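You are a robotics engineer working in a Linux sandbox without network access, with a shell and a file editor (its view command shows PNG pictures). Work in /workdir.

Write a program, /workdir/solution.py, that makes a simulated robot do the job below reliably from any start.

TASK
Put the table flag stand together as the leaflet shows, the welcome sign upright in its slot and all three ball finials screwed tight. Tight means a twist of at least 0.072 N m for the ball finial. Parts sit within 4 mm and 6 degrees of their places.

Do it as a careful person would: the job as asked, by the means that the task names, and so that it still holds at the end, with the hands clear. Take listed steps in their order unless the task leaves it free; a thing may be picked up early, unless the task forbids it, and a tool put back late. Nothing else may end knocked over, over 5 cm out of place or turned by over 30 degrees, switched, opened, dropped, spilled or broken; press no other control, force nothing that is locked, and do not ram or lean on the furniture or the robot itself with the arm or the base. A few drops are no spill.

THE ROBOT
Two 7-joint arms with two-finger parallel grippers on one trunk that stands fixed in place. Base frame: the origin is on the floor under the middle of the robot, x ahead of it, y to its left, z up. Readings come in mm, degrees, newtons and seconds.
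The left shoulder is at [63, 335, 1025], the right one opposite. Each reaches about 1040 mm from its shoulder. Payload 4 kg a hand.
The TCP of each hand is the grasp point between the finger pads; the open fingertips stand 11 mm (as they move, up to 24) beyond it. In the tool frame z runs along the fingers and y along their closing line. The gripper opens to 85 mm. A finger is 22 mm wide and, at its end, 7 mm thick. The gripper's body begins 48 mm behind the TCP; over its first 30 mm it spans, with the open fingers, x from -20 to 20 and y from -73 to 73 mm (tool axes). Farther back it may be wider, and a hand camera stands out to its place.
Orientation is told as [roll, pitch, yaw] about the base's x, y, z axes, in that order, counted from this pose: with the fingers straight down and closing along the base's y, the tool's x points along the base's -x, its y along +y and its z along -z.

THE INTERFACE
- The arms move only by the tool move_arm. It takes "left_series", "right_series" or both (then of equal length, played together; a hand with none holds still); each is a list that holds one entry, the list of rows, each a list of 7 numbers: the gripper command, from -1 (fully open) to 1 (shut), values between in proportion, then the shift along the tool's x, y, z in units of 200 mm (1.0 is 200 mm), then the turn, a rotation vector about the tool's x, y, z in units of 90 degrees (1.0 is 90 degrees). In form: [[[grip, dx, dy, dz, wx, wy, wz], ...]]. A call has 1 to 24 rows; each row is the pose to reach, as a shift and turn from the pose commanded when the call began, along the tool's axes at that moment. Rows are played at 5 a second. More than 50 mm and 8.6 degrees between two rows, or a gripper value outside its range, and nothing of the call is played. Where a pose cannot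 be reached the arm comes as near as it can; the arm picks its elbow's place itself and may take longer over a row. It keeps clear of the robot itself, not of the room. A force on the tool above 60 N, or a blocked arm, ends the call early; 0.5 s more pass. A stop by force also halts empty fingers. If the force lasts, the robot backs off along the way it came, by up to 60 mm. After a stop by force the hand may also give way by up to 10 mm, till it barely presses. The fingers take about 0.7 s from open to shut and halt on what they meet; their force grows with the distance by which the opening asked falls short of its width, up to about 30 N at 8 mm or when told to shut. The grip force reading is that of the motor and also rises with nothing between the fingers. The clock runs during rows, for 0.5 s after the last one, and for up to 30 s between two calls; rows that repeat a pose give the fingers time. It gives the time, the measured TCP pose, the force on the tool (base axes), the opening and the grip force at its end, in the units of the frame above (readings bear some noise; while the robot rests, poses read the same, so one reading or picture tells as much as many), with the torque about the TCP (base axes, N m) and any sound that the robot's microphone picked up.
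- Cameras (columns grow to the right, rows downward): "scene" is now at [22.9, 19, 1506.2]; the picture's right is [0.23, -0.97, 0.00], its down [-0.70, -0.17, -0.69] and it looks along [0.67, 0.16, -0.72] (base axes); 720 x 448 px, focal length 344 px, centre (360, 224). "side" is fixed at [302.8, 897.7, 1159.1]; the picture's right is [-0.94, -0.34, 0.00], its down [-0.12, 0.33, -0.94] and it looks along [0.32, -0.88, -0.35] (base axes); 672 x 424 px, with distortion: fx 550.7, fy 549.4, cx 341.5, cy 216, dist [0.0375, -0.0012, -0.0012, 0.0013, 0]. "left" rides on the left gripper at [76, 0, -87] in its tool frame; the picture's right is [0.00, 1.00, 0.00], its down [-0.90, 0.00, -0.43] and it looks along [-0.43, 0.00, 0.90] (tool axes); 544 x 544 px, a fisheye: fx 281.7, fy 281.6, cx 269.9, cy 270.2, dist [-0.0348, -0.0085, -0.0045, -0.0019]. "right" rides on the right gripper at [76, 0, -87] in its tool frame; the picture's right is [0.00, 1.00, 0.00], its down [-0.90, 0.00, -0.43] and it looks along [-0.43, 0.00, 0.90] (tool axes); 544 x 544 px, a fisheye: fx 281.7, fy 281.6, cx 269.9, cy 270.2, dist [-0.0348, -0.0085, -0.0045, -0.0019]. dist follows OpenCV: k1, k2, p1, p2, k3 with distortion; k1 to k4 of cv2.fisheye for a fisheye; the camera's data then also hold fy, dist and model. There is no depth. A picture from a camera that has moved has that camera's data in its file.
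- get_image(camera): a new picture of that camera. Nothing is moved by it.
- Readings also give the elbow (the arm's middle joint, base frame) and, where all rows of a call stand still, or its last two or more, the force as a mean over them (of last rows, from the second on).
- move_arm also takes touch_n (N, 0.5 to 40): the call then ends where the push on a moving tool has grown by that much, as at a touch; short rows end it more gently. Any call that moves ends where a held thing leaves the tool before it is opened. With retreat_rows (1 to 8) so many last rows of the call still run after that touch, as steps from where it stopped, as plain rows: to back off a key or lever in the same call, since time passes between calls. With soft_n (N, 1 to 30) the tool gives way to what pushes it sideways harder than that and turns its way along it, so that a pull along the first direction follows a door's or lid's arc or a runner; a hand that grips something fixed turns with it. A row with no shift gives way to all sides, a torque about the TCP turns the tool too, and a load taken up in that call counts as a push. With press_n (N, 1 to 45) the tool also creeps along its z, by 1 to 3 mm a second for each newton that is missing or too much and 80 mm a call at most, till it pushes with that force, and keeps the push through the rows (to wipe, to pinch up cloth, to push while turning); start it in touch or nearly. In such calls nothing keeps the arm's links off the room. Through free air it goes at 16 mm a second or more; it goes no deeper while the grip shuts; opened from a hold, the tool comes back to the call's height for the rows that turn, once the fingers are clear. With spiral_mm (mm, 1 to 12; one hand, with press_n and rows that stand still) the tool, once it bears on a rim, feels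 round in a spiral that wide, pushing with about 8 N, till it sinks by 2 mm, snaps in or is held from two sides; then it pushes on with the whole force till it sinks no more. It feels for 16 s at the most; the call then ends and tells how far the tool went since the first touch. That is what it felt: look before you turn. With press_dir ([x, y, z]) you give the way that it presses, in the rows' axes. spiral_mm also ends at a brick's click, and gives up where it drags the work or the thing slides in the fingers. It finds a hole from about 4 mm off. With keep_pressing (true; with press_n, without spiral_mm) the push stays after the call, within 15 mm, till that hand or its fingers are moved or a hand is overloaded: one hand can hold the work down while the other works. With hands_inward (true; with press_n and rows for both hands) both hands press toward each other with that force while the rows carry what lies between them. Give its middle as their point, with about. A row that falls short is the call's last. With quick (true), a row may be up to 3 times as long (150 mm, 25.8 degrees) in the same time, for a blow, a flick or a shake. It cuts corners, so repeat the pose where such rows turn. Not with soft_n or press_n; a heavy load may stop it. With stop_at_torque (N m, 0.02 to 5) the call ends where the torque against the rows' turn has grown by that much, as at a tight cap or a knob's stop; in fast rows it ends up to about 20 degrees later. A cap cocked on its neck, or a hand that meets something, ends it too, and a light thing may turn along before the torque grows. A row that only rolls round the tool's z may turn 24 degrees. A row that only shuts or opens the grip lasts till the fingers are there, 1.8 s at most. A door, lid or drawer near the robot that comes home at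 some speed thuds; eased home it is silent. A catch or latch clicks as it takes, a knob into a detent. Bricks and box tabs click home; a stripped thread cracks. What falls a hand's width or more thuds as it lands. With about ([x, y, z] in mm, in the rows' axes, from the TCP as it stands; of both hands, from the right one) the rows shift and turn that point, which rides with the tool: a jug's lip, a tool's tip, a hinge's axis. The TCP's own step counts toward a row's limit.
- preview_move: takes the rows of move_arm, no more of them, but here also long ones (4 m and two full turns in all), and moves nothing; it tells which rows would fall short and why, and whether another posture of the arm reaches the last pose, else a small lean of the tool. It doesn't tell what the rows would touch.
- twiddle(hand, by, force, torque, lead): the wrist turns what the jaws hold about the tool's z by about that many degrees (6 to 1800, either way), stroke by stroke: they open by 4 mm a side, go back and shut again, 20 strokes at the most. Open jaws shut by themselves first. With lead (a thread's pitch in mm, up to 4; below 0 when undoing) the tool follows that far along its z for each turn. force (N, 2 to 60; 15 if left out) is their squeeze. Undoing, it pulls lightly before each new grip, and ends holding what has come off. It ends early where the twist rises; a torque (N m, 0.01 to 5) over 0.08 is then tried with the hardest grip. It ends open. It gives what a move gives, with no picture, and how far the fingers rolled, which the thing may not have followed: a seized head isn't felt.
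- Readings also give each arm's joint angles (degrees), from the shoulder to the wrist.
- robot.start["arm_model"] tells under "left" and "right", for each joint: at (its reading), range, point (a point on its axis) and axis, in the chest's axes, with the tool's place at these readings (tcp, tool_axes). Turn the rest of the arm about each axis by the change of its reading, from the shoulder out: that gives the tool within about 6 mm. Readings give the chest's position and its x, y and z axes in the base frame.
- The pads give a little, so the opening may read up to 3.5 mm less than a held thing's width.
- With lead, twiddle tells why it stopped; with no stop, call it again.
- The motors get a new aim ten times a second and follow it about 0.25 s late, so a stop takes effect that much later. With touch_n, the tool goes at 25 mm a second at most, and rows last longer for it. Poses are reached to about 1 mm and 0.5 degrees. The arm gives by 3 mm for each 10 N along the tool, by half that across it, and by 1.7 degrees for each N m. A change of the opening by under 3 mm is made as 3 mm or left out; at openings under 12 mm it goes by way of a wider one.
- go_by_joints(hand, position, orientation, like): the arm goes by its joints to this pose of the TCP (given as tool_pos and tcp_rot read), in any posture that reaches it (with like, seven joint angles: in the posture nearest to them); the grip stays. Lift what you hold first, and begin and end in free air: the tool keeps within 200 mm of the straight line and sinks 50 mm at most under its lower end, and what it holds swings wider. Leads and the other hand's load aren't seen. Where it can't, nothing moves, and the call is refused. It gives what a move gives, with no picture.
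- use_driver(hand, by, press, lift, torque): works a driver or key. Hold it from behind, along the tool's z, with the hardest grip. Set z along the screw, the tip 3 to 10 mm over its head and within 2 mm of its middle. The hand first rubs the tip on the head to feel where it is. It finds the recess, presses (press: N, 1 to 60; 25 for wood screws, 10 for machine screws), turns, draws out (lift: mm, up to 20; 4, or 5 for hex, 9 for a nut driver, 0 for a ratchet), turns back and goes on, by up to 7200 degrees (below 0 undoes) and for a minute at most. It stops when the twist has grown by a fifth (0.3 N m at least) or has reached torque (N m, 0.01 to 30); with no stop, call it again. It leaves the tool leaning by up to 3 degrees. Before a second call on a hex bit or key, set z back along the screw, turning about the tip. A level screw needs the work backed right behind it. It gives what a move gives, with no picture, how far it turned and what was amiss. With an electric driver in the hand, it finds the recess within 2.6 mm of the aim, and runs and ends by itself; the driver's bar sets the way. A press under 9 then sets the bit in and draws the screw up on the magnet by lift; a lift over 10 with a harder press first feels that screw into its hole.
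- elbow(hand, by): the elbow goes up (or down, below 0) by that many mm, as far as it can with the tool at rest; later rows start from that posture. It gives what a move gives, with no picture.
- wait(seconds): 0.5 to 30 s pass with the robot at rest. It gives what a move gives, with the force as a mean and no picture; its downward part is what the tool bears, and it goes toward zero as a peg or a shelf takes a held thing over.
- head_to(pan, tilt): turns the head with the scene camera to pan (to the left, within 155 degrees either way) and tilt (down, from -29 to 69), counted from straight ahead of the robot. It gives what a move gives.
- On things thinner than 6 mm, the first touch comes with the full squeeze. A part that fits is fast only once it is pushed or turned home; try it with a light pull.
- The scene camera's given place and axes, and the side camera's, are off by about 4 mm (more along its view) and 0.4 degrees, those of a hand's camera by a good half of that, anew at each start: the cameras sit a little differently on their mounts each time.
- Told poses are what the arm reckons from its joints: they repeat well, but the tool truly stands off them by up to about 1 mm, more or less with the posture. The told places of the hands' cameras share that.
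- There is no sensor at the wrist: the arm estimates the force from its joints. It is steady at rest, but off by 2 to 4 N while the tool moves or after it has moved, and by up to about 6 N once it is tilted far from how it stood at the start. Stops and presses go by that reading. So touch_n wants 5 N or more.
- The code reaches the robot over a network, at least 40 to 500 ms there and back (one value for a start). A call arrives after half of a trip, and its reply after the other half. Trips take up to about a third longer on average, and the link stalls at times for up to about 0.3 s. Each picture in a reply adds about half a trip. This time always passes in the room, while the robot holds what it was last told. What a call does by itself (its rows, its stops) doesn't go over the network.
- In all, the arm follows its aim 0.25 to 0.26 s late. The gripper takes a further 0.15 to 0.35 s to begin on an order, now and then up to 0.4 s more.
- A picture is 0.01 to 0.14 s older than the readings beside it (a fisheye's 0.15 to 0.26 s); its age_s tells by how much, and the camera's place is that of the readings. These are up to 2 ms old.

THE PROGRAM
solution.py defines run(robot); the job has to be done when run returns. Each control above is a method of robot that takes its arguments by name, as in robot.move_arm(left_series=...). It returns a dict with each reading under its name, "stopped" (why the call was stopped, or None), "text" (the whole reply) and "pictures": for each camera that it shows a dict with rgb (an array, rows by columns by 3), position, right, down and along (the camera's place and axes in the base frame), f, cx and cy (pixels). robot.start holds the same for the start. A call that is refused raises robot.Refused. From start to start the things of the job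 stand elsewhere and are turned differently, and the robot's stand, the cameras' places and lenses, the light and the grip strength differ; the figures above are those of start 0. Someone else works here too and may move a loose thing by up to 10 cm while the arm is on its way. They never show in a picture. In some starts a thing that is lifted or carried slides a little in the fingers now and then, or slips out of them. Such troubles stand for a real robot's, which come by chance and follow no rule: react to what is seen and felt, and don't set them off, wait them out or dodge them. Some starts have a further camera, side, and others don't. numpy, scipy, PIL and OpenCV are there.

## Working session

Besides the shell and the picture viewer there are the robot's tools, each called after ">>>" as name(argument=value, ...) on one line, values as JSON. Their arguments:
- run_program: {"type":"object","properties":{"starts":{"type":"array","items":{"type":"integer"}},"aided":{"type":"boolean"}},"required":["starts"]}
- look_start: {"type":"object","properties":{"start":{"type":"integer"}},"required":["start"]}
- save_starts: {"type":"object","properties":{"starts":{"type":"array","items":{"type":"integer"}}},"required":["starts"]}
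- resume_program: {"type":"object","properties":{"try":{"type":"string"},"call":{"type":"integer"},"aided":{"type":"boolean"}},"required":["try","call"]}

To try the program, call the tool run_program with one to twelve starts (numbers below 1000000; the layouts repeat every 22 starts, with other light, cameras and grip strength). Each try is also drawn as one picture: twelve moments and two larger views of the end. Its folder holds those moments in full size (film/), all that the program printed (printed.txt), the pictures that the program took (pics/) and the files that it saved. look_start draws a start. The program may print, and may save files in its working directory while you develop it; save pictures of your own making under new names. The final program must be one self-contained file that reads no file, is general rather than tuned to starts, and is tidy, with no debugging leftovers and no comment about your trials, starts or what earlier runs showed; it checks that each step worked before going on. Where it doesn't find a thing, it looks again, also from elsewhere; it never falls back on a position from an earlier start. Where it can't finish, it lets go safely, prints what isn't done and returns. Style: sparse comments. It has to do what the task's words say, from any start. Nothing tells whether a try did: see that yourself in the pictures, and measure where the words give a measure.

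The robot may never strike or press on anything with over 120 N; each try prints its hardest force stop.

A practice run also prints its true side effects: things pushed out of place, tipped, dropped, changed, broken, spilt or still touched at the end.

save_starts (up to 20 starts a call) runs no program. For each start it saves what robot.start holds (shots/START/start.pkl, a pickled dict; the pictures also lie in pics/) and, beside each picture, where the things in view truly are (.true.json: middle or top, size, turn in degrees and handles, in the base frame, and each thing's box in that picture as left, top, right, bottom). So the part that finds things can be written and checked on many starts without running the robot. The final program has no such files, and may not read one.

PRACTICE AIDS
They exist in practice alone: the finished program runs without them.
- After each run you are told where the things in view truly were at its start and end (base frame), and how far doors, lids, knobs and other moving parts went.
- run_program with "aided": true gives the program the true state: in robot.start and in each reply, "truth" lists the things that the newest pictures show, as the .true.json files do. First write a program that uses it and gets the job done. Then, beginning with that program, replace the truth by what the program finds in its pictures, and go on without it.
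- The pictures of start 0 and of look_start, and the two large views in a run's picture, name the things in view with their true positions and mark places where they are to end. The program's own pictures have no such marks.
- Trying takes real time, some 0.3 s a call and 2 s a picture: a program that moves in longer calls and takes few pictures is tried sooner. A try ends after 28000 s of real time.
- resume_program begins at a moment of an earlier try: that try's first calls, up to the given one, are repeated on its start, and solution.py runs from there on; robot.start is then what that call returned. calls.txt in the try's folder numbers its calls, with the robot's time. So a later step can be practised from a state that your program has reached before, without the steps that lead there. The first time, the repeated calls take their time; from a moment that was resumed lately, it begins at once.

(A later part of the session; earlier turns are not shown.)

```bash
cd /workdir/dev; cat e_scene.py
```

```text
# ----------------------------------------------------------------- looking

LENS, SIGHT = vec(76, 0, -87), unit(vec(-0.43, 0, 0.903))
PAST_FINGERS = [rot(Y, 14) @ SIGHT, rot(Y, 34) @ SIGHT]
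NARROW = 20.0
VIEWS = np.array([pose(R=tool_down(way + camera, lean, way)) for way in range(0, 360, 30)
                  for lean in (0, 15, 30, 45, 60, 74, 87) for camera in range(0, 360 if lean else 1, 90)])
TABLETOP = box((AREA[0, 0], 1500), (-1500, 700), (TABLE - 40, TABLE - 1))
SURROUNDS = np.array([box((-200, 110), (-250, 250), (0, 1560)), box((AREA[1, 0], 1500), (-1500, 700), (TABLE, 1100)),
                      box((AREA[0, 0], 1500), (-1500, AREA[0, 1] - 20), (TABLE, TABLE + 50))])
UNSEEN = np.array([box(*AREA.T, (TABLE, 925)), box((860, 1000), AREA[:, 1], (TABLE, 1020))])


def aimed(T, target, sight):
    """The poses T, shifted so that target lies at sight from the hand camera."""
    return shifted(T, target - T[..., :3, :3] @ (LENS + sight) - T[..., :3, 3])


class Scene(Rig):
    """What is known of the things on the table, and the looks that keep it true."""

    def __init__(self, robot):
        super().__init__(robot)
        self.rng = np.random.default_rng(0)
        self.cameras = {}
        self.leaflet, self.base, self.sign = Part("leaflet", LEAFLET), Part("base", BASE), Part("welcome sign", SIGN)
        self.masts = [Part("tall mast", TALL_MAST), Part("short mast", SHORT_MAST), Part("short mast", SHORT_MAST)]
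        self.flags = [Part("pink flag", PINK_FLAG), Part("red flag", RED_FLAG), Part("white flag", WHITE_FLAG)]
        self.finials = [Part("ball finial", FINIAL) for _ in range(3)]
        self.holders = [Part("sign holder", SIGN_HOLDER), Part("mast holder", MAST_HOLDER),
                        Part("flag holder", FLAG_HOLDER)]
        self.pieces = [self.sign, *self.masts, *self.flags, *self.finials]
        self.parts = [self.leaflet, self.base, *self.pieces, *self.holders]

    def scenery(self, *ignored):
        return np.concatenate([NOTHING] + [part.boxes for part in self.parts if part not in ignored])

    def obstacles(self, arm, *ignored):
        unseen = NOTHING if self.cameras and self.base.local is not None else UNSEEN
        return np.concatenate([[TABLETOP], SURROUNDS, unseen, self.scenery(arm.load, *ignored), arm.other.boxes()])

    def ranked(self, costs, count):
        """Indices of the cheapest choices, shuffled a little once a step has failed."""
        order = np.argsort(costs + self.daring * self.rng.normal(size=len(costs)))[:count]
        return order[np.isfinite(costs[order])]

    def reach(self, arm, path):
        """Brings the arm to the path's first pose, in a posture that can follow the rest."""
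        boxes = self.obstacles(arm)
        return arm.travel(arm.postures(path, boxes), boxes)

    def rest(self, arm):
        spot = (560, min(arm.out * 330, self.span[1] - 70), 1020) if arm.load else (430, arm.out * 450, 1050)
        rests = [pose(spot, tool_down(way, 10)) for way in (0, -60 * arm.out, 60 * arm.out)]
        return any(max(gap(arm.T, T)) < 10 for T in rests) or any(self.reach(arm, [T]) for T in rests)

    def park(self, arm):
        if not (self.rest(arm) or self.rest(arm.other) and self.rest(arm)):
            raise Trouble(f"the {arm.side} arm finds no way back")

    def snap(self, arm):
        self.call("wait", seconds=0.5)
        data = self.robot.get_image(camera=arm.side)["pictures"][arm.side]
        picture = Picture(data, arm.T, np.concatenate([arm.boxes(), arm.other.boxes()]))
        if arm in self.cameras:
            picture.develop(*self.cameras[arm])
        return picture

    def snaps(self, arm):
        return [self.snap(arm), self.snap(arm.other)]

    def look(self, arm, points, slope, distance, others=(), ignored=(), keep_clear=NOTHING):
        """A picture of the points, from about that slope and from another side than the places in others."""
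        target = points.mean(0)
        T = np.concatenate([aimed(VIEWS, target, k * distance * sight)
                            for k in (1, 1.25, 1.6) for sight in PAST_FINGERS])
        eyes = T[:, :3, 3] + T[:, :3, :3] @ LENS
        way = unit(target - eyes)
        cost = (arm.strain(T) + 3 * np.linalg.norm(eyes - target, axis=1) / distance
                + ((np.degrees(np.arcsin(-way[:, 2])) - slope) / 14) ** 2
                + np.linalg.norm(T[:, :3, :3] - arm.T[:3, :3], axis=(1, 2)) / 3
                + np.maximum(0, arm.out * (arm.other.T[1, 3] - T[:, 1, 3])) / 15)
        for eye in others:
            cost += 6 * (way @ unit(target - eye)) ** 2
        near = self.ranked(cost, 500)
        boxes = np.concatenate([self.obstacles(arm), keep_clear])
        near = near[clearance(carried(T[near], hand_beads(NARROW)), boxes, 20) > 15][:120]
        screens = np.concatenate([self.scenery(*ignored), arm.other.boxes()])
        brass = self.scenery(*ignored, *(part for part in self.parts if part not in self.masts + self.finials))
        cost = cost[near] + [10 * hidden(eyes[i], points, screens).mean()
                             + 3 * hidden(eyes[i], 3 * points - 2 * eyes[i], brass).mean() for i in near]
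        arm.open_to(NARROW)
        for i in near[self.ranked(cost, 25)]:
            if arm.travel(arm.postures([T[i]], boxes), boxes):
                return [self.snap(arm)]
        return []

    def close_ups(self, part, slopes=(70, 45)):
        riders = self.guests(part)
        points = np.vstack([apply(part.T, part.shape.probes[0][1])] + [rider.middle for rider in riders])
        distance = 140 + 0.5 * np.ptp(part.shape.corners, axis=0).max()
        pictures = []
        for arm in self.arms[::1 if part.middle[1] > 0 else -1]:
            if not arm.load and len(pictures) < len(slopes):
                self.park(arm.other)
                for slope in slopes[len(pictures):]:
                    pictures += self.look(arm, points, slope, distance, [p.eye for p in pictures], [part, *riders])
        if not pictures:
            raise Trouble(f"there is no view of the {part.name}")
        return pictures

    def guests(self, host):
        return [part for guest in self.pieces if guest.host is host for part in (guest, *self.guests(guest))]

    def absent(self, part, pictures):
        return presence(part, pictures, self.scenery(part)) < 0.25

    def expect(self, parts, pictures):
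        for part in parts:
            if self.absent(part, pictures):
                raise Trouble(f"the {part.name} isn't where it was")

    def lose(self, part):
        for lost in [part, *self.guests(part)]:
            lost.host = lost.local = None

    def locate(self, kind, pictures, ignored=(), slack=1.0):
        """Candidate places for loose parts of one kind, as (quality, pose), the best first."""
        shape, screens = kind[0].shape, [self.leaflet, *self.guests(kind[0])]
        colours, ignored = {shape.probes[0][0], shape.solids[0][0]}, [*kind, *ignored]
        decoys = [B for part in self.parts if part not in ignored
                  for B, (colour, _) in zip(part.boxes, part.shape.solids) if colour in colours or part in screens]
        return search(shape, pictures, self.scenery(*ignored), np.reshape(decoys, (-1, 4, 4)), self.rng, len(kind),
                      slack, [part.T for part in kind if part.local is not None])

    def examine(self, part):
        """Finds a loose part anew from close by; gives the pictures, or none if it isn't to be seen there."""
        for _ in range(3):
            pictures, before = self.close_ups(part), part.middle
            found = [(quality - norm(apply(T, part.shape.middle) - before) / 1000, T)
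                     for quality, T in self.locate([part], pictures, slack=1.5) if quality > 0.3]
            if not found:
                break
            part.T = max(found, key=lambda f: f[0])[1]
            if part is self.sign and part.T[2, 2] < 0.9:
                part.T = right_way_up(part, pictures)
            self.place_holders()
            if norm(part.middle - before) < 15:
                return pictures
        return []

    def place_holders(self):
        def standing(part):
            return part.local is not None and not part.host and part.T[2, 2] > 0.9

        if standing(self.sign) and self.sign.T[2, 3] > TABLE + 4:
            self.holders[0].T = pose((*self.sign.T[:2, 3], TABLE), frame(Z, self.sign.T[:3, 0]))
        if all(map(standing, self.masts)):
            feet = np.array([mast.T[:3, 3] for mast in self.masts])
            line = np.linalg.svd(feet - feet.mean(0))[2][0]
            self.holders[1].T = pose((*feet.mean(0)[:2], TABLE), frame(Z, line))

    def overview(self):
        pictures, again = [], bool(self.cameras)
        for arm in self.arms:
            if arm.load:
                continue
            self.park(arm.other)
            own, rows = [], (420, 200) if arm.out > 0 else (-240, -20)
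            for x, y, R in [(x, y, R) for x, R, order in ((740, tool_down(0, 25), 1), (590, tool_down(0, 25), -1),
                                                          (600, tool_down(180, 12, 0), 1)) for y in rows[::order]]:
                shake = again * self.rng.uniform(-1, 1, 3)
                target = (x, y, TABLE + 10) + shake * (40, 70, 0)
                if self.reach(arm, [aimed(pose(R=rot(Z, 35 * shake[2]) @ R), target, 350 * SIGHT)]):
                    arm.open_to(85)
                    own.append(self.snap(arm))
            if own and arm not in self.cameras:
                wood = np.median(np.vstack([picture.table_tones() for picture in own]), 0)
                for picture in own:
                    picture.develop(wood, np.zeros(3))
                self.cameras[arm] = wood, lens_offset(own, 85)
                for picture in own:
                    picture.develop(*self.cameras[arm])
            pictures += own
        return pictures

    def survey(self):
        """Looks the table over and finds everything that lies loose on it."""
        pictures, doubtful = self.overview(), []
        loose = [part for part in (self.leaflet, self.base, *self.pieces, self.holders[2]) if not part.host]
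        while loose:
            kind = [part for part in loose if part.shape is loose[0].shape]
            found = self.locate(kind, pictures, loose)
            spare = [T for _, T in found[len(kind):]][:2]
            for part, (quality, T) in zip(kind, found + [(0, None)] * len(kind)):
                loose.remove(part)
                if quality < 0.4 and part in self.pieces:
                    doubtful.append((part, [lead for lead in (T, *spare) if lead is not None]))
                if T is not None or part in self.pieces:
                    part.local = T
            self.place_holders()
        for part, leads in doubtful:
            for part.local in leads:
                if self.examine(part):
                    break
            else:
                part.local = None
        ys = np.append(beads(self.scenery(self.leaflet))[:, 1], self.span)
        self.span = vec(ys.min(), ys.max())

    def find(self, part):
        """Looks closely at a loose part, and after anything near it that seems to have moved."""
        for attempt in range(3):
            pictures = [] if part.local is None else self.examine(part)
            if pictures:
                moved = [other for other in (self.base, *self.pieces) if other is not part and not other.host
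                         and other.local is not None and self.absent(other, pictures)]
                if attempt or all(map(self.examine, moved)):
                    return pictures
            self.survey()
        raise Trouble(f"the {part.name} isn't to be found")

    def chain(self, part):
        """The base, and all that stands on it at the part's place."""
        if part is self.base:
            return [part]
        return [self.base, part, *self.guests(part)] if part.host is self.base else self.chain(part.host)

    def prior(self, part):
        """Sets a part of the stand back in its seat, but for its play there, and gives that play."""
        R, p = part.local[:3, :3], part.local[:3, 3]
        if part is self.base:
            part.local, sigma = pose((*p[:2], TABLE), frame(Z, R[:, 0])), vec(2.5, 2.5, 1.2, 0.25, 0.25, 1.2)
        elif part is self.sign:
            part.local, sigma = pose(SLOT - 8 * Z, frame(Z, X * R[0, 0])), vec(1.5, 0.3, 0.3, 2, 0.3, 0.3)
        elif part in self.masts:
            hole = min(HOLES, key=lambda hole: norm(hole - p))
            R = frame(R[:, 2] * (1, 1, max(1, angle(R[:, 2], Z) / 3)), R[:, 0])
            part.local, sigma = pose(hole - 21 * R[:, 2], R), vec(0.5, 0.5, 0.5, 1.2, 1.2, 0)
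        elif part in self.flags:
            part.local = pose((top_of(part.host) - SLEEVE) * Z, frame(Z * R[2, 2], R[:, 0]))
            sigma = vec(0.4, 0.4, 0.3, 0.7, 0.7, 8)
        else:
            top = top_of(part.host) - ENGAGED
            part.local, sigma = pose(np.clip(p[2], top - THREAD, top) * Z), vec(0.2, 0.2, 1.5, 0.5, 0.5, 0)
        return part.T, sigma

    def inspect(self, part, pictures):
        """Fits the stand at the part's place to the pictures."""
        parts = self.chain(part)
        fit(parts, [*map(self.prior, parts)], pictures, self.scenery(*parts))
        for flag in set(parts) & set(self.flags):
            before, flag.T = flag.T, swivelled(flag, pictures, self.scenery(flag))
            if gap(before, flag.T)[1] > 1:
                fit(parts, [*map(self.prior, parts)], pictures, self.scenery(*parts))

    def review(self):
        """Looks the stand over; what no longer sits on it counts as lost."""
        pictures = self.find(self.base)
        for part in self.guests(self.base):
            if part.host is self.base:
                self.inspect(part, pictures)
            if part.host and self.absent(part, pictures):
                nearer = self.close_ups(part, (45, 25))
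                self.inspect(part, nearer)
                if self.absent(part, nearer):
                    self.lose(part)
```

```bash
cd /workdir/dev; cat f_handling.py
```

```text
# ------------------------------------------------------ picking and placing

AWAY, LIFT, HOVER = 45.0, 45.0, 8.0
Plan = namedtuple("Plan", "cost arm grasps T hold seat")


class Goal:
    """The poses (seats) that a part may take on a host, and how deep it goes in at entry."""

    def __init__(self, host, seats, costs=0.0, depth=0.0, entry=()):
        self.host, self.seats, self.depth, self.entry = host, np.array(seats), depth, entry
        self.costs = np.zeros(len(seats)) + costs

    @property
    def T(self):
        return self.host.T if self.host else np.eye(4)

    @property
    def up(self):
        return self.T[:3, 2]

    def tool(self, part, seat, height=0.0):
        """The tool's pose that holds the part this high over the seat."""
        return shifted(self.T @ seat, height * self.up) @ inv(part.local)

    def offset(self, part):
        """From the nearest seat: how far the part's leading end is aside and above, and its tilt."""
        local = inv(self.T) @ part.T
        seat = self.seats[np.linalg.norm(self.seats[:, :3, :3] - local[:3, :3], axis=(1, 2)).argmin()]
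        end = apply(inv(seat), np.mean(self.entry, 0) - self.depth * Z)
        off = apply(local, end) - apply(seat, end)
        return norm(off[:2]), off[2], angle(local[:3, 2], seat[:3, 2])


def crowding(stations, opening, boxes):
    """A cost for how tightly the hand fits through each row of poses; infinite where it doesn't."""
    def room(spheres, obstacles, enough):
        spheres = carried(stations.reshape(-1, 4, 4), spheres)
        return clearance(spheres, obstacles, enough).reshape(stations.shape[:2]).min(1)

    fingers, palm = room(finger_beads(opening), boxes, 5), room(palm_beads(opening), [TABLETOP, *boxes], 16)
    fits = (fingers > 0.6) & (palm > 4) & (room(finger_beads(opening), [TABLETOP], 1) > 0.3)
    return np.where(fits, (5 - fingers) / 2 + (16 - palm) / 6, np.inf)


def with_retreat(T):
    return np.stack([backed(T, d) for d in np.linspace(0, AWAY, 4)], -3)


def pinched(opening, width):
    return max(width - 4, 0.45) < opening < 1.06 * width + 3


def lifted(T):
    return shifted(T, LIFT * Z)


class Handler(Scene):
    def pinches(self, arm, part, grasps, ignored):
        """Tool poses that can take the part where it is, raised off what it rests on, with their holds and costs."""
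        boxes = np.concatenate([SURROUNDS, self.scenery(part, *ignored)])
        contact = backed(part.T @ grasps.T, grasps.depth[:, None] - fingertip(grasps.width))[:, :3, 3]
        slew = rot(Z, grasps.slew)
        lies = shifted(np.tile(pose(R=slew) @ part.T, (len(contact), 1, 1)), contact - contact @ slew.T)
        T = lies @ grasps.T
        keep = np.isfinite(arm.strain(shifted(T, 3 * Z))) & (T[:, 2, 2] < 0.05)
        T, lies, cost, depth = T[keep], lies[keep], grasps.cost[keep] + abs(grasps.slew) / 6, grasps.depth[keep]
        up = unit(Z - T[:, 2, 1:2] * T[:, :3, 1])
        bite = -depth * (up * T[:, :3, 2]).sum(1) + 11 * np.abs((up * T[:, :3, 0]).sum(1))
        fingers = np.vstack([finger_beads(grasps.opening), finger_beads(grasps.width)[-16:]])
        near = [TABLETOP, *(B for B in boxes if clearance(dots(part.middle[None, None]), [B], 100)[0] < 100)]
        tight = np.arange(len(T))
        while len(tight):
            tight = tight[(clearance(carried(T[tight], fingers), near, 1) < 0.8) & (bite[tight] >= grasps.bite)]
            T[tight] = shifted(T[tight], 0.5 * up[tight])
            bite[tight] -= 0.5
        keep = bite >= grasps.bite
        if grasps.slew:
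            body = beads(part.shape.boxes)
            keep &= clearance(carried(lies, body), near, 2) > clearance(carried(part.T[None], body), near, 2) - 1.5
            keep &= clearance(carried(np.linalg.inv(T) @ part.T, body), hand_boxes(grasps.opening), 2) > 1.5
        T, lies, cost = T[keep], lies[keep], cost[keep] + 4 * grasps.bite / bite[keep]
        stations = np.concatenate([with_retreat(T), shifted(T, LIFT / 2 * Z)[:, None], lifted(T)[:, None]], 1)
        cost += arm.strain(stations).max(1) + crowding(stations, grasps.opening, boxes)
        order = self.ranked(cost, 200)
        return T[order], np.linalg.inv(lies[order]) @ T[order], cost[order]

    def placings(self, arm, part, holds, costs, opening, goal, ignored=(), stay=0.0):
        """The best (cost, hold, seat) for the part, held with the tool at one of holds in its frame."""
        seats = goal.T @ goal.seats
        own = clearance(carried(seats, beads(part.shape.boxes)), self.scenery(part, goal.host, *ignored), 4)
        hold, seat = grid(np.arange(len(holds)), np.flatnonzero(own > 0)).T
        T = seats[seat] @ holds[hold]
        rises = [shifted(T, k * (goal.depth + 2 * HOVER) * goal.up)[:, None] for k in (0.3, 0.6, 1)]
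        stations = np.concatenate([with_retreat(T), *rises], 1)
        outward = (unit(T[:, :3, 3] - arm.chain.shoulder) * T[:, :3, 2])[:, :2].sum(1)
        cost = (costs[hold] + goal.costs[seat] + (4 - own[seat]) / 2 + arm.strain(stations).max(1) - outward
                + stay * np.linalg.norm(T[:, :3, :3] - arm.T[:3, :3], axis=(1, 2)))
        order = self.ranked(cost, 400)
        boxes = np.concatenate([SURROUNDS, self.scenery(part, *ignored)])
        cost = cost[order] + crowding(stations[order], opening, boxes)
        return [(cost[i], hold[order[i]], seat[order[i]]) for i in self.ranked(cost, 25)]

    def can_follow(self, arm, path):
        return len(arm.postures(path, np.concatenate([[TABLETOP], SURROUNDS, self.scenery(arm.load)]))) > 0

    def plan(self, part, goal, ignored=(), arms=None):
        """The best way to take the part to the goal, or None; straight grasps come before slewed ones."""
        for slew in sorted({abs(grasps.slew) for grasps in part.shape.grasps}):
            plans = []
            for arm, grasps in itertools.product(arms or self.arms, part.shape.grasps):
                if abs(grasps.slew) == slew:
                    T, holds, costs = self.pinches(arm, part, grasps, ignored)
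                    plans += [Plan(cost, arm, grasps, T[i], holds[i], seat) for cost, i, seat
                              in self.placings(arm, part, holds, costs, grasps.opening, goal, ignored)]
            for i in self.ranked(np.array([plan.cost for plan in plans]), 60):
                _, arm, _, T, hold, seat = plans[i]
                if (self.can_follow(arm, [backed(T, AWAY), T, lifted(T)])
                        and self.can_follow(arm, self.way_in(goal.T @ goal.seats[seat] @ hold, goal))):
                    return plans[i]
        return None

    @staticmethod
    def way_in(T, goal):
        return [shifted(T, (goal.depth + HOVER) * goal.up), T, backed(T, AWAY)]

    def approach(self, arm, path, opening):
        """Goes to the start of a straight way toward a grasp."""
        arm.open_to(opening)
        path = [backed(path[0], AWAY), *path]
        if not (self.reach(arm, path) or self.rest(arm) and self.reach(arm, path)):
            raise Trouble(f"the {arm.side} arm finds no way there")

    def close_in(self, arm, T, width, shut=0.0):
        arm.follow(backed(T, AWAY))
        arm.way_out = arm.opening
        if arm.feel(T) > 3:
            raise Trouble("something is in the fingers' way")
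        arm.open_to(shut)
        if not pinched(arm.opening, width):
            raise Trouble(f"the fingers closed to {arm.opening:.0f} mm")

    def let_go(self, arm):
        """Opens the hand as wide as it came in and draws it back."""
        if arm.way_out is not None:
            arm.open_to(arm.way_out)
            arm.way_out = arm.load = None
            arm.feel(backed(arm.T, AWAY), 12)

    def pick(self, part, plan):
        (_, arm, grasps, T, hold, _), giver = plan, part.host
        if not giver:
            self.park(arm.other)
        self.approach(arm, [T, lifted(T)], grasps.opening)
        before, contact = part.T, backed(T, -15)[:3, 3]
        pictures, scenery, prior = [self.snap(arm)], self.scenery(part), (pose(contact), vec(2, 2, 0.3, 0.5, 0.5, 3))
        self.expect([part], pictures)
        track([part], [prior], pictures, scenery, part, realigned(part, prior, pictures, scenery, self.rng))
        change = part.T @ inv(before)
        shift = (apply(change, contact) - contact) * (1, 1, 0)
        if norm(shift) > 7:
            raise Trouble(f"the {part.name} has moved")
        T = shifted(turned(T, rot(Z, rotvec(change[:3, :3])[2]), contact), shift)
        self.close_in(arm, backed(T, -grasps.sink), grasps.width, grasps.shut)
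        part.T = T @ inv(hold)
        part.hand_to(arm)
        arm.load, arm.grasps = part, grasps
        if giver:
            self.let_go(giver)
            self.park(giver)
        arm.follow(lifted(arm.T), 8)
        pictures = [self.snap(arm)]
        self.fit_load(arm, pictures)
        if self.absent(part, pictures):
            raise Trouble(f"the {part.name} isn't seen in the hand")

    def fit_load(self, arm, pictures, host=None, raised=0.0):
        """Finds how the part sits in the hand, and with it where its host is, which may have been raised."""
        part, parts = arm.load, self.chain(host) if host else []
        if not pinched(arm.opening, arm.grasps.width):
            raise Trouble(f"the {part.name} has left the tool")
        rolls = 8 if part in self.finials else 3
        priors = [*map(self.prior, parts), (backed(arm.T, -15), vec(2, 0.6, 2, rolls, 8, rolls))]
        doubts = (host, shifted(host.T, raised * Z)) if raised else (
            part, realigned(part, priors[-1], pictures, self.scenery(part), self.rng))
        return track([*parts, part], priors, pictures, self.scenery(*parts, part), *doubts)

    def seats_for(self, arm, goal, stay=0.0):
        """The goal's seats that suit the part as it is held, the best first."""
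        choices = self.placings(arm, arm.load, inv(arm.load.local)[None], np.zeros(1), arm.way_out, goal, stay=stay)
        return [goal.seats[seat] for _, _, seat in choices]

    def carry(self, arm, goal, stay=0.0):
        """Brings the held part over one of the goal's seats; gives it, and whether the arm went far."""
        for seat in self.seats_for(arm, goal, stay):
            path = self.way_in(goal.tool(arm.load, seat), goal)
            if max(gap(arm.T, path[0])) < 20:
                arm.follow(path[0], 5)
                return seat, False
            self.park(arm.other)
            if self.reach(arm, path):
                return seat, True
        raise Trouble(f"the {arm.load.name} can't be placed as it is held")

    def spot(self, arm, goal, seat):
        """Pictures of the held part over its seat, for which the other hand goes where it sees most."""
        pictures, part = [self.snap(arm)], arm.load
        points = np.vstack([apply(goal.T, goal.entry) + rise * goal.up for rise in (1.5, 5)])
        blind = hidden(pictures[0].eye, points, np.concatenate([self.scenery(), arm.boxes()])).mean() >= 0.5
        path = self.way_in(goal.tool(part, seat), goal)
        swept = np.concatenate([placed(T, hand_boxes(arm.way_out)) for T in path])
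        slope, ignored = (15, [part, goal.host]) if goal.host in self.masts else (35, [part])
        edge_on = [part.middle + 1000 * part.T[:3, 0]] * 2 * (part is self.sign)
        for _ in range(1 + blind):
            pictures += self.look(arm.other, np.vstack([points, points + 12 * goal.up]), slope, 150,
                                  [picture.eye for picture in pictures[int(blind):]] + edge_on, ignored, swept)
        return pictures

    def insert(self, arm, goal):
        part = arm.load
        for attempt in range(8):
            seat, far = self.carry(arm, goal, 4.0 * bool(attempt))
            pictures = self.spot(arm, goal, seat) if far or attempt % 3 == 0 else self.snaps(arm)
            seen, matched = self.fit_load(arm, pictures, goal.host)
            self.expect([part, goal.host], pictures)
            if goal.host is self.base and matched[0].sum() < 0.3 * seen[0].sum():
                raise Trouble("the base isn't where it was")
            if max(gap(arm.T, goal.tool(part, seat, goal.depth + HOVER))) > 2.5 + attempt / 3:
                continue
            hover, home = arm.T, False
            try:
                home = self.press_home(arm, goal, seat)
            finally:
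                if not home:
                    arm.feel(shifted(arm.T, (hover - arm.T)[2, 3] * goal.up), 10)
            if home:
                part.host, part.local = goal.host, seat
                self.let_go(arm)
                return self.confirm(part, goal, self.snaps(arm))
        raise Trouble(f"the {part.name} doesn't go in")

    def press_home(self, arm, goal, seat):
        """Lowers the held part into its seat; True if it is seen to be in."""
        part = arm.load

        def height(raised=0.0):
            self.fit_load(arm, self.snaps(arm), goal.host, raised)
            aside, above, tilt = goal.offset(part)
            return above if aside < 5 and tilt < 15 else np.inf

        arm.follow(goal.tool(part, seat, goal.depth + 4), 3)
        if arm.feel(goal.tool(part, seat, -2)) > 6.5:
            arm.spiral(-goal.up)
        above, pressed = height(), arm.T
        if part in self.finials and above > 0.8:
            # A finial that has caught the stud takes the mast along in a light pull.
            arm.follow(shifted(pressed, 3.5 * goal.up), 2)
            caught = height(3) < 2.6
            if caught:
                arm.feel(pressed)
            return caught
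        if 2 < above < goal.depth / 2:
            arm.feel(goal.tool(part, seat, -2), 8)
        return above < goal.depth / 2

    def confirm(self, part, goal, pictures):
        """Checks in the pictures that a placed part sits in its seat."""
        parts = self.chain(part)
        priors = [self.prior(other) for other in parts]
        priors[-1] = part.T, np.maximum(priors[-1][1], (1.5, 1.5, 2, 2, 2, 0))
        track(parts, priors, pictures, self.scenery(*parts))
        aside, above, tilt = goal.offset(part)
        if self.absent(part, pictures) or aside > 4 or above > 4 or tilt > 8:
            raise Trouble(f"the {part.name} isn't seen in its place")

    def free_spots(self, part):
        """Places on the open table for the part, as it lies now but turned any way."""
        ys = np.arange(self.span[0], self.span[1] - 60, 20)
        spots = dots(grid(np.arange(550, 700, 20), ys, (TABLE + 10,)))[:, None]
        room = clearance(spots, self.scenery(part), 110)
        cost = -room / 15 + np.linalg.norm(spots[:, 0, :3] - part.middle, axis=1) / 200
        seats, costs = [], []
        for i in self.ranked(cost, 8):
            for yaw in range(0, 360, 30):
                R = rot(Z, yaw) @ part.T[:3, :3]
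                foot = vec(*(R @ part.shape.middle)[:2], (part.shape.corners @ R[2]).min() - 1.5)
                seats.append(pose(vec(*spots[i, 0, :2], TABLE) - foot, R))
                costs.append(cost[i])
        return np.array(seats), np.array(costs)

    def put_down(self, arm, goal):
        part = arm.load
        arm.feel(goal.tool(part, self.carry(arm, goal)[0]))
        part.hand_to(None)
        self.let_go(arm)

    def set_aside(self, part, goal=None):
        """Moves a loose part to open table; with a goal, to where it can be taken there from."""
        seats, costs = self.free_spots(part)
        here = part.T
        for _ in range(12):
            plan = self.plan(part, Goal(None, seats, costs, 15))
            if not plan:
                break
            part.T = seats[plan.seat]
            useful = not goal or self.plan(part, goal)
            part.T = here
            if useful:
                self.pick(part, plan)
                self.put_down(plan.arm, Goal(None, seats[plan.seat, None], depth=15))
                return True
            costs[plan.seat % 12::12] += 3
        return False

    def hand_over(self, part, goal):
        """Lifts the part with one hand and takes it from there with the other, by a hold that suits the goal."""
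        plan = self.plan(part, Goal(None, *self.free_spots(part), 15))
        if not plan:
            return False
        self.pick(part, plan)
        giver = plan.arm
        offers = np.array([pose((630, giver.out * 40, 920), tool_down(way + camera, 35, way))
                           for way in range(0, 360, 30) for camera in range(0, 360, 45)])
        for T in offers[self.ranked(giver.strain(offers) + giver.out * offers[:, 1, 2], 40)]:
            self.parts.append(Part("", OPEN_HAND, T))
            plan = self.plan(Part("", part.shape, T @ part.local), goal, [part], [giver.other])
            self.parts.pop()
            if plan and self.reach(giver, [T, backed(T, AWAY)]):
                self.pick(part, plan)
                return True
        raise Trouble(f"the {part.name} can't be handed over")

    def shove(self, part, options, opening, force):
        """Moves a loose part with the fingers by the best option, given as (cost, arm, pose, shift)."""
        for i in self.ranked(np.array([option[0] for option in options]), 20):
            _, arm, T, shift = options[i]
            if self.can_follow(arm, [backed(T, AWAY), T, shifted(T, shift)]):
                self.park(arm.other)
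                self.approach(arm, [T, shifted(T, shift)], opening)
                arm.way_out = opening
                if arm.feel(T) < 3:
                    arm.feel(shifted(T, shift), force)
                    part.T = shifted(part.T, (arm.T - T)[:3, 3] * (1, 1, 0) - 4 * unit(shift))
                    arm.feel(shifted(arm.T, -4 * unit(shift)), force)
                self.let_go(arm)
                return True
        return False

    def nudge(self, part):
        """Pushes a lying part that offers no grasp along its freest way, with the fingers shut."""
        body, boxes, options = beads(part.boxes), self.scenery(part), []
        stout = self.rng.permutation(body[body[:, 3] > 0.6 * body[:, 3].max()])[:8]
        for way, length in grid(range(0, 360, 15), (30, 50)):
            slide = np.array([pose(k * level(way)) for k in np.linspace(0, length, 6)])
            room = clearance(carried(slide, body), boxes, 20)
            if room.min() < min(room[0], 0) - 4 or not in_area(part.middle + 100 * level(way)):
                continue
            T = np.array([backed(pose(bead[:3] - (bead[3] + 12) * level(way), tool_down(way + camera, lean, 0)), 25)
                          for bead in stout for camera in range(0, 360, 90) for lean in (0, 20, 35)])
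            start = shifted(T, -8 * level(way))
            stations = np.concatenate([with_retreat(start), slide @ T[:, None]], 1)
            cost = (crowding(stations, 0, boxes) + crowding(with_retreat(start), 0, part.boxes) - room[1:].mean() / 2
                    - length / 10 + level(way)[0] + np.abs((T[:, :3, 3] - part.middle) @ level(way + 90)) / 10)
            for arm in self.arms:
                options += [(c, arm, S, (length + 8) * level(way))
                            for c, S in zip(cost + arm.strain(stations).max(1), start)]
        return abs(part.T[2, 2]) < 0.9 and self.shove(part, options, 0, 8)

    def fetch(self, part, goal):
        """Picks the part up so that it can go to the goal, after clearing the way if need be."""
        for _ in range(5):
            self.find(part)
            plan = self.plan(part, goal)
            if plan:
                return self.pick(part, plan)
            if part is self.sign and part.T[2, 2] < 0.9 and self.hand_over(part, goal):
                return
            ends = part.middle, apply(goal.T, goal.seats[0, :3, 3])
            near = [other for other in self.flags + self.finials if other is not part and not other.host
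                    and other.local is not None and min(norm(other.middle - end) for end in ends) < 130]
            hindrances = (other for other in near if self.plan(part, goal, [other]))
            can_rest = part in self.flags or part.T[2, 2] < 0.9
            if not (any(self.find(other) and self.set_aside(other) for other in hindrances)
                    or can_rest and self.set_aside(part, goal) or self.nudge(part)):
                break
        raise Trouble(f"there is no grasp for the {part.name}")
```

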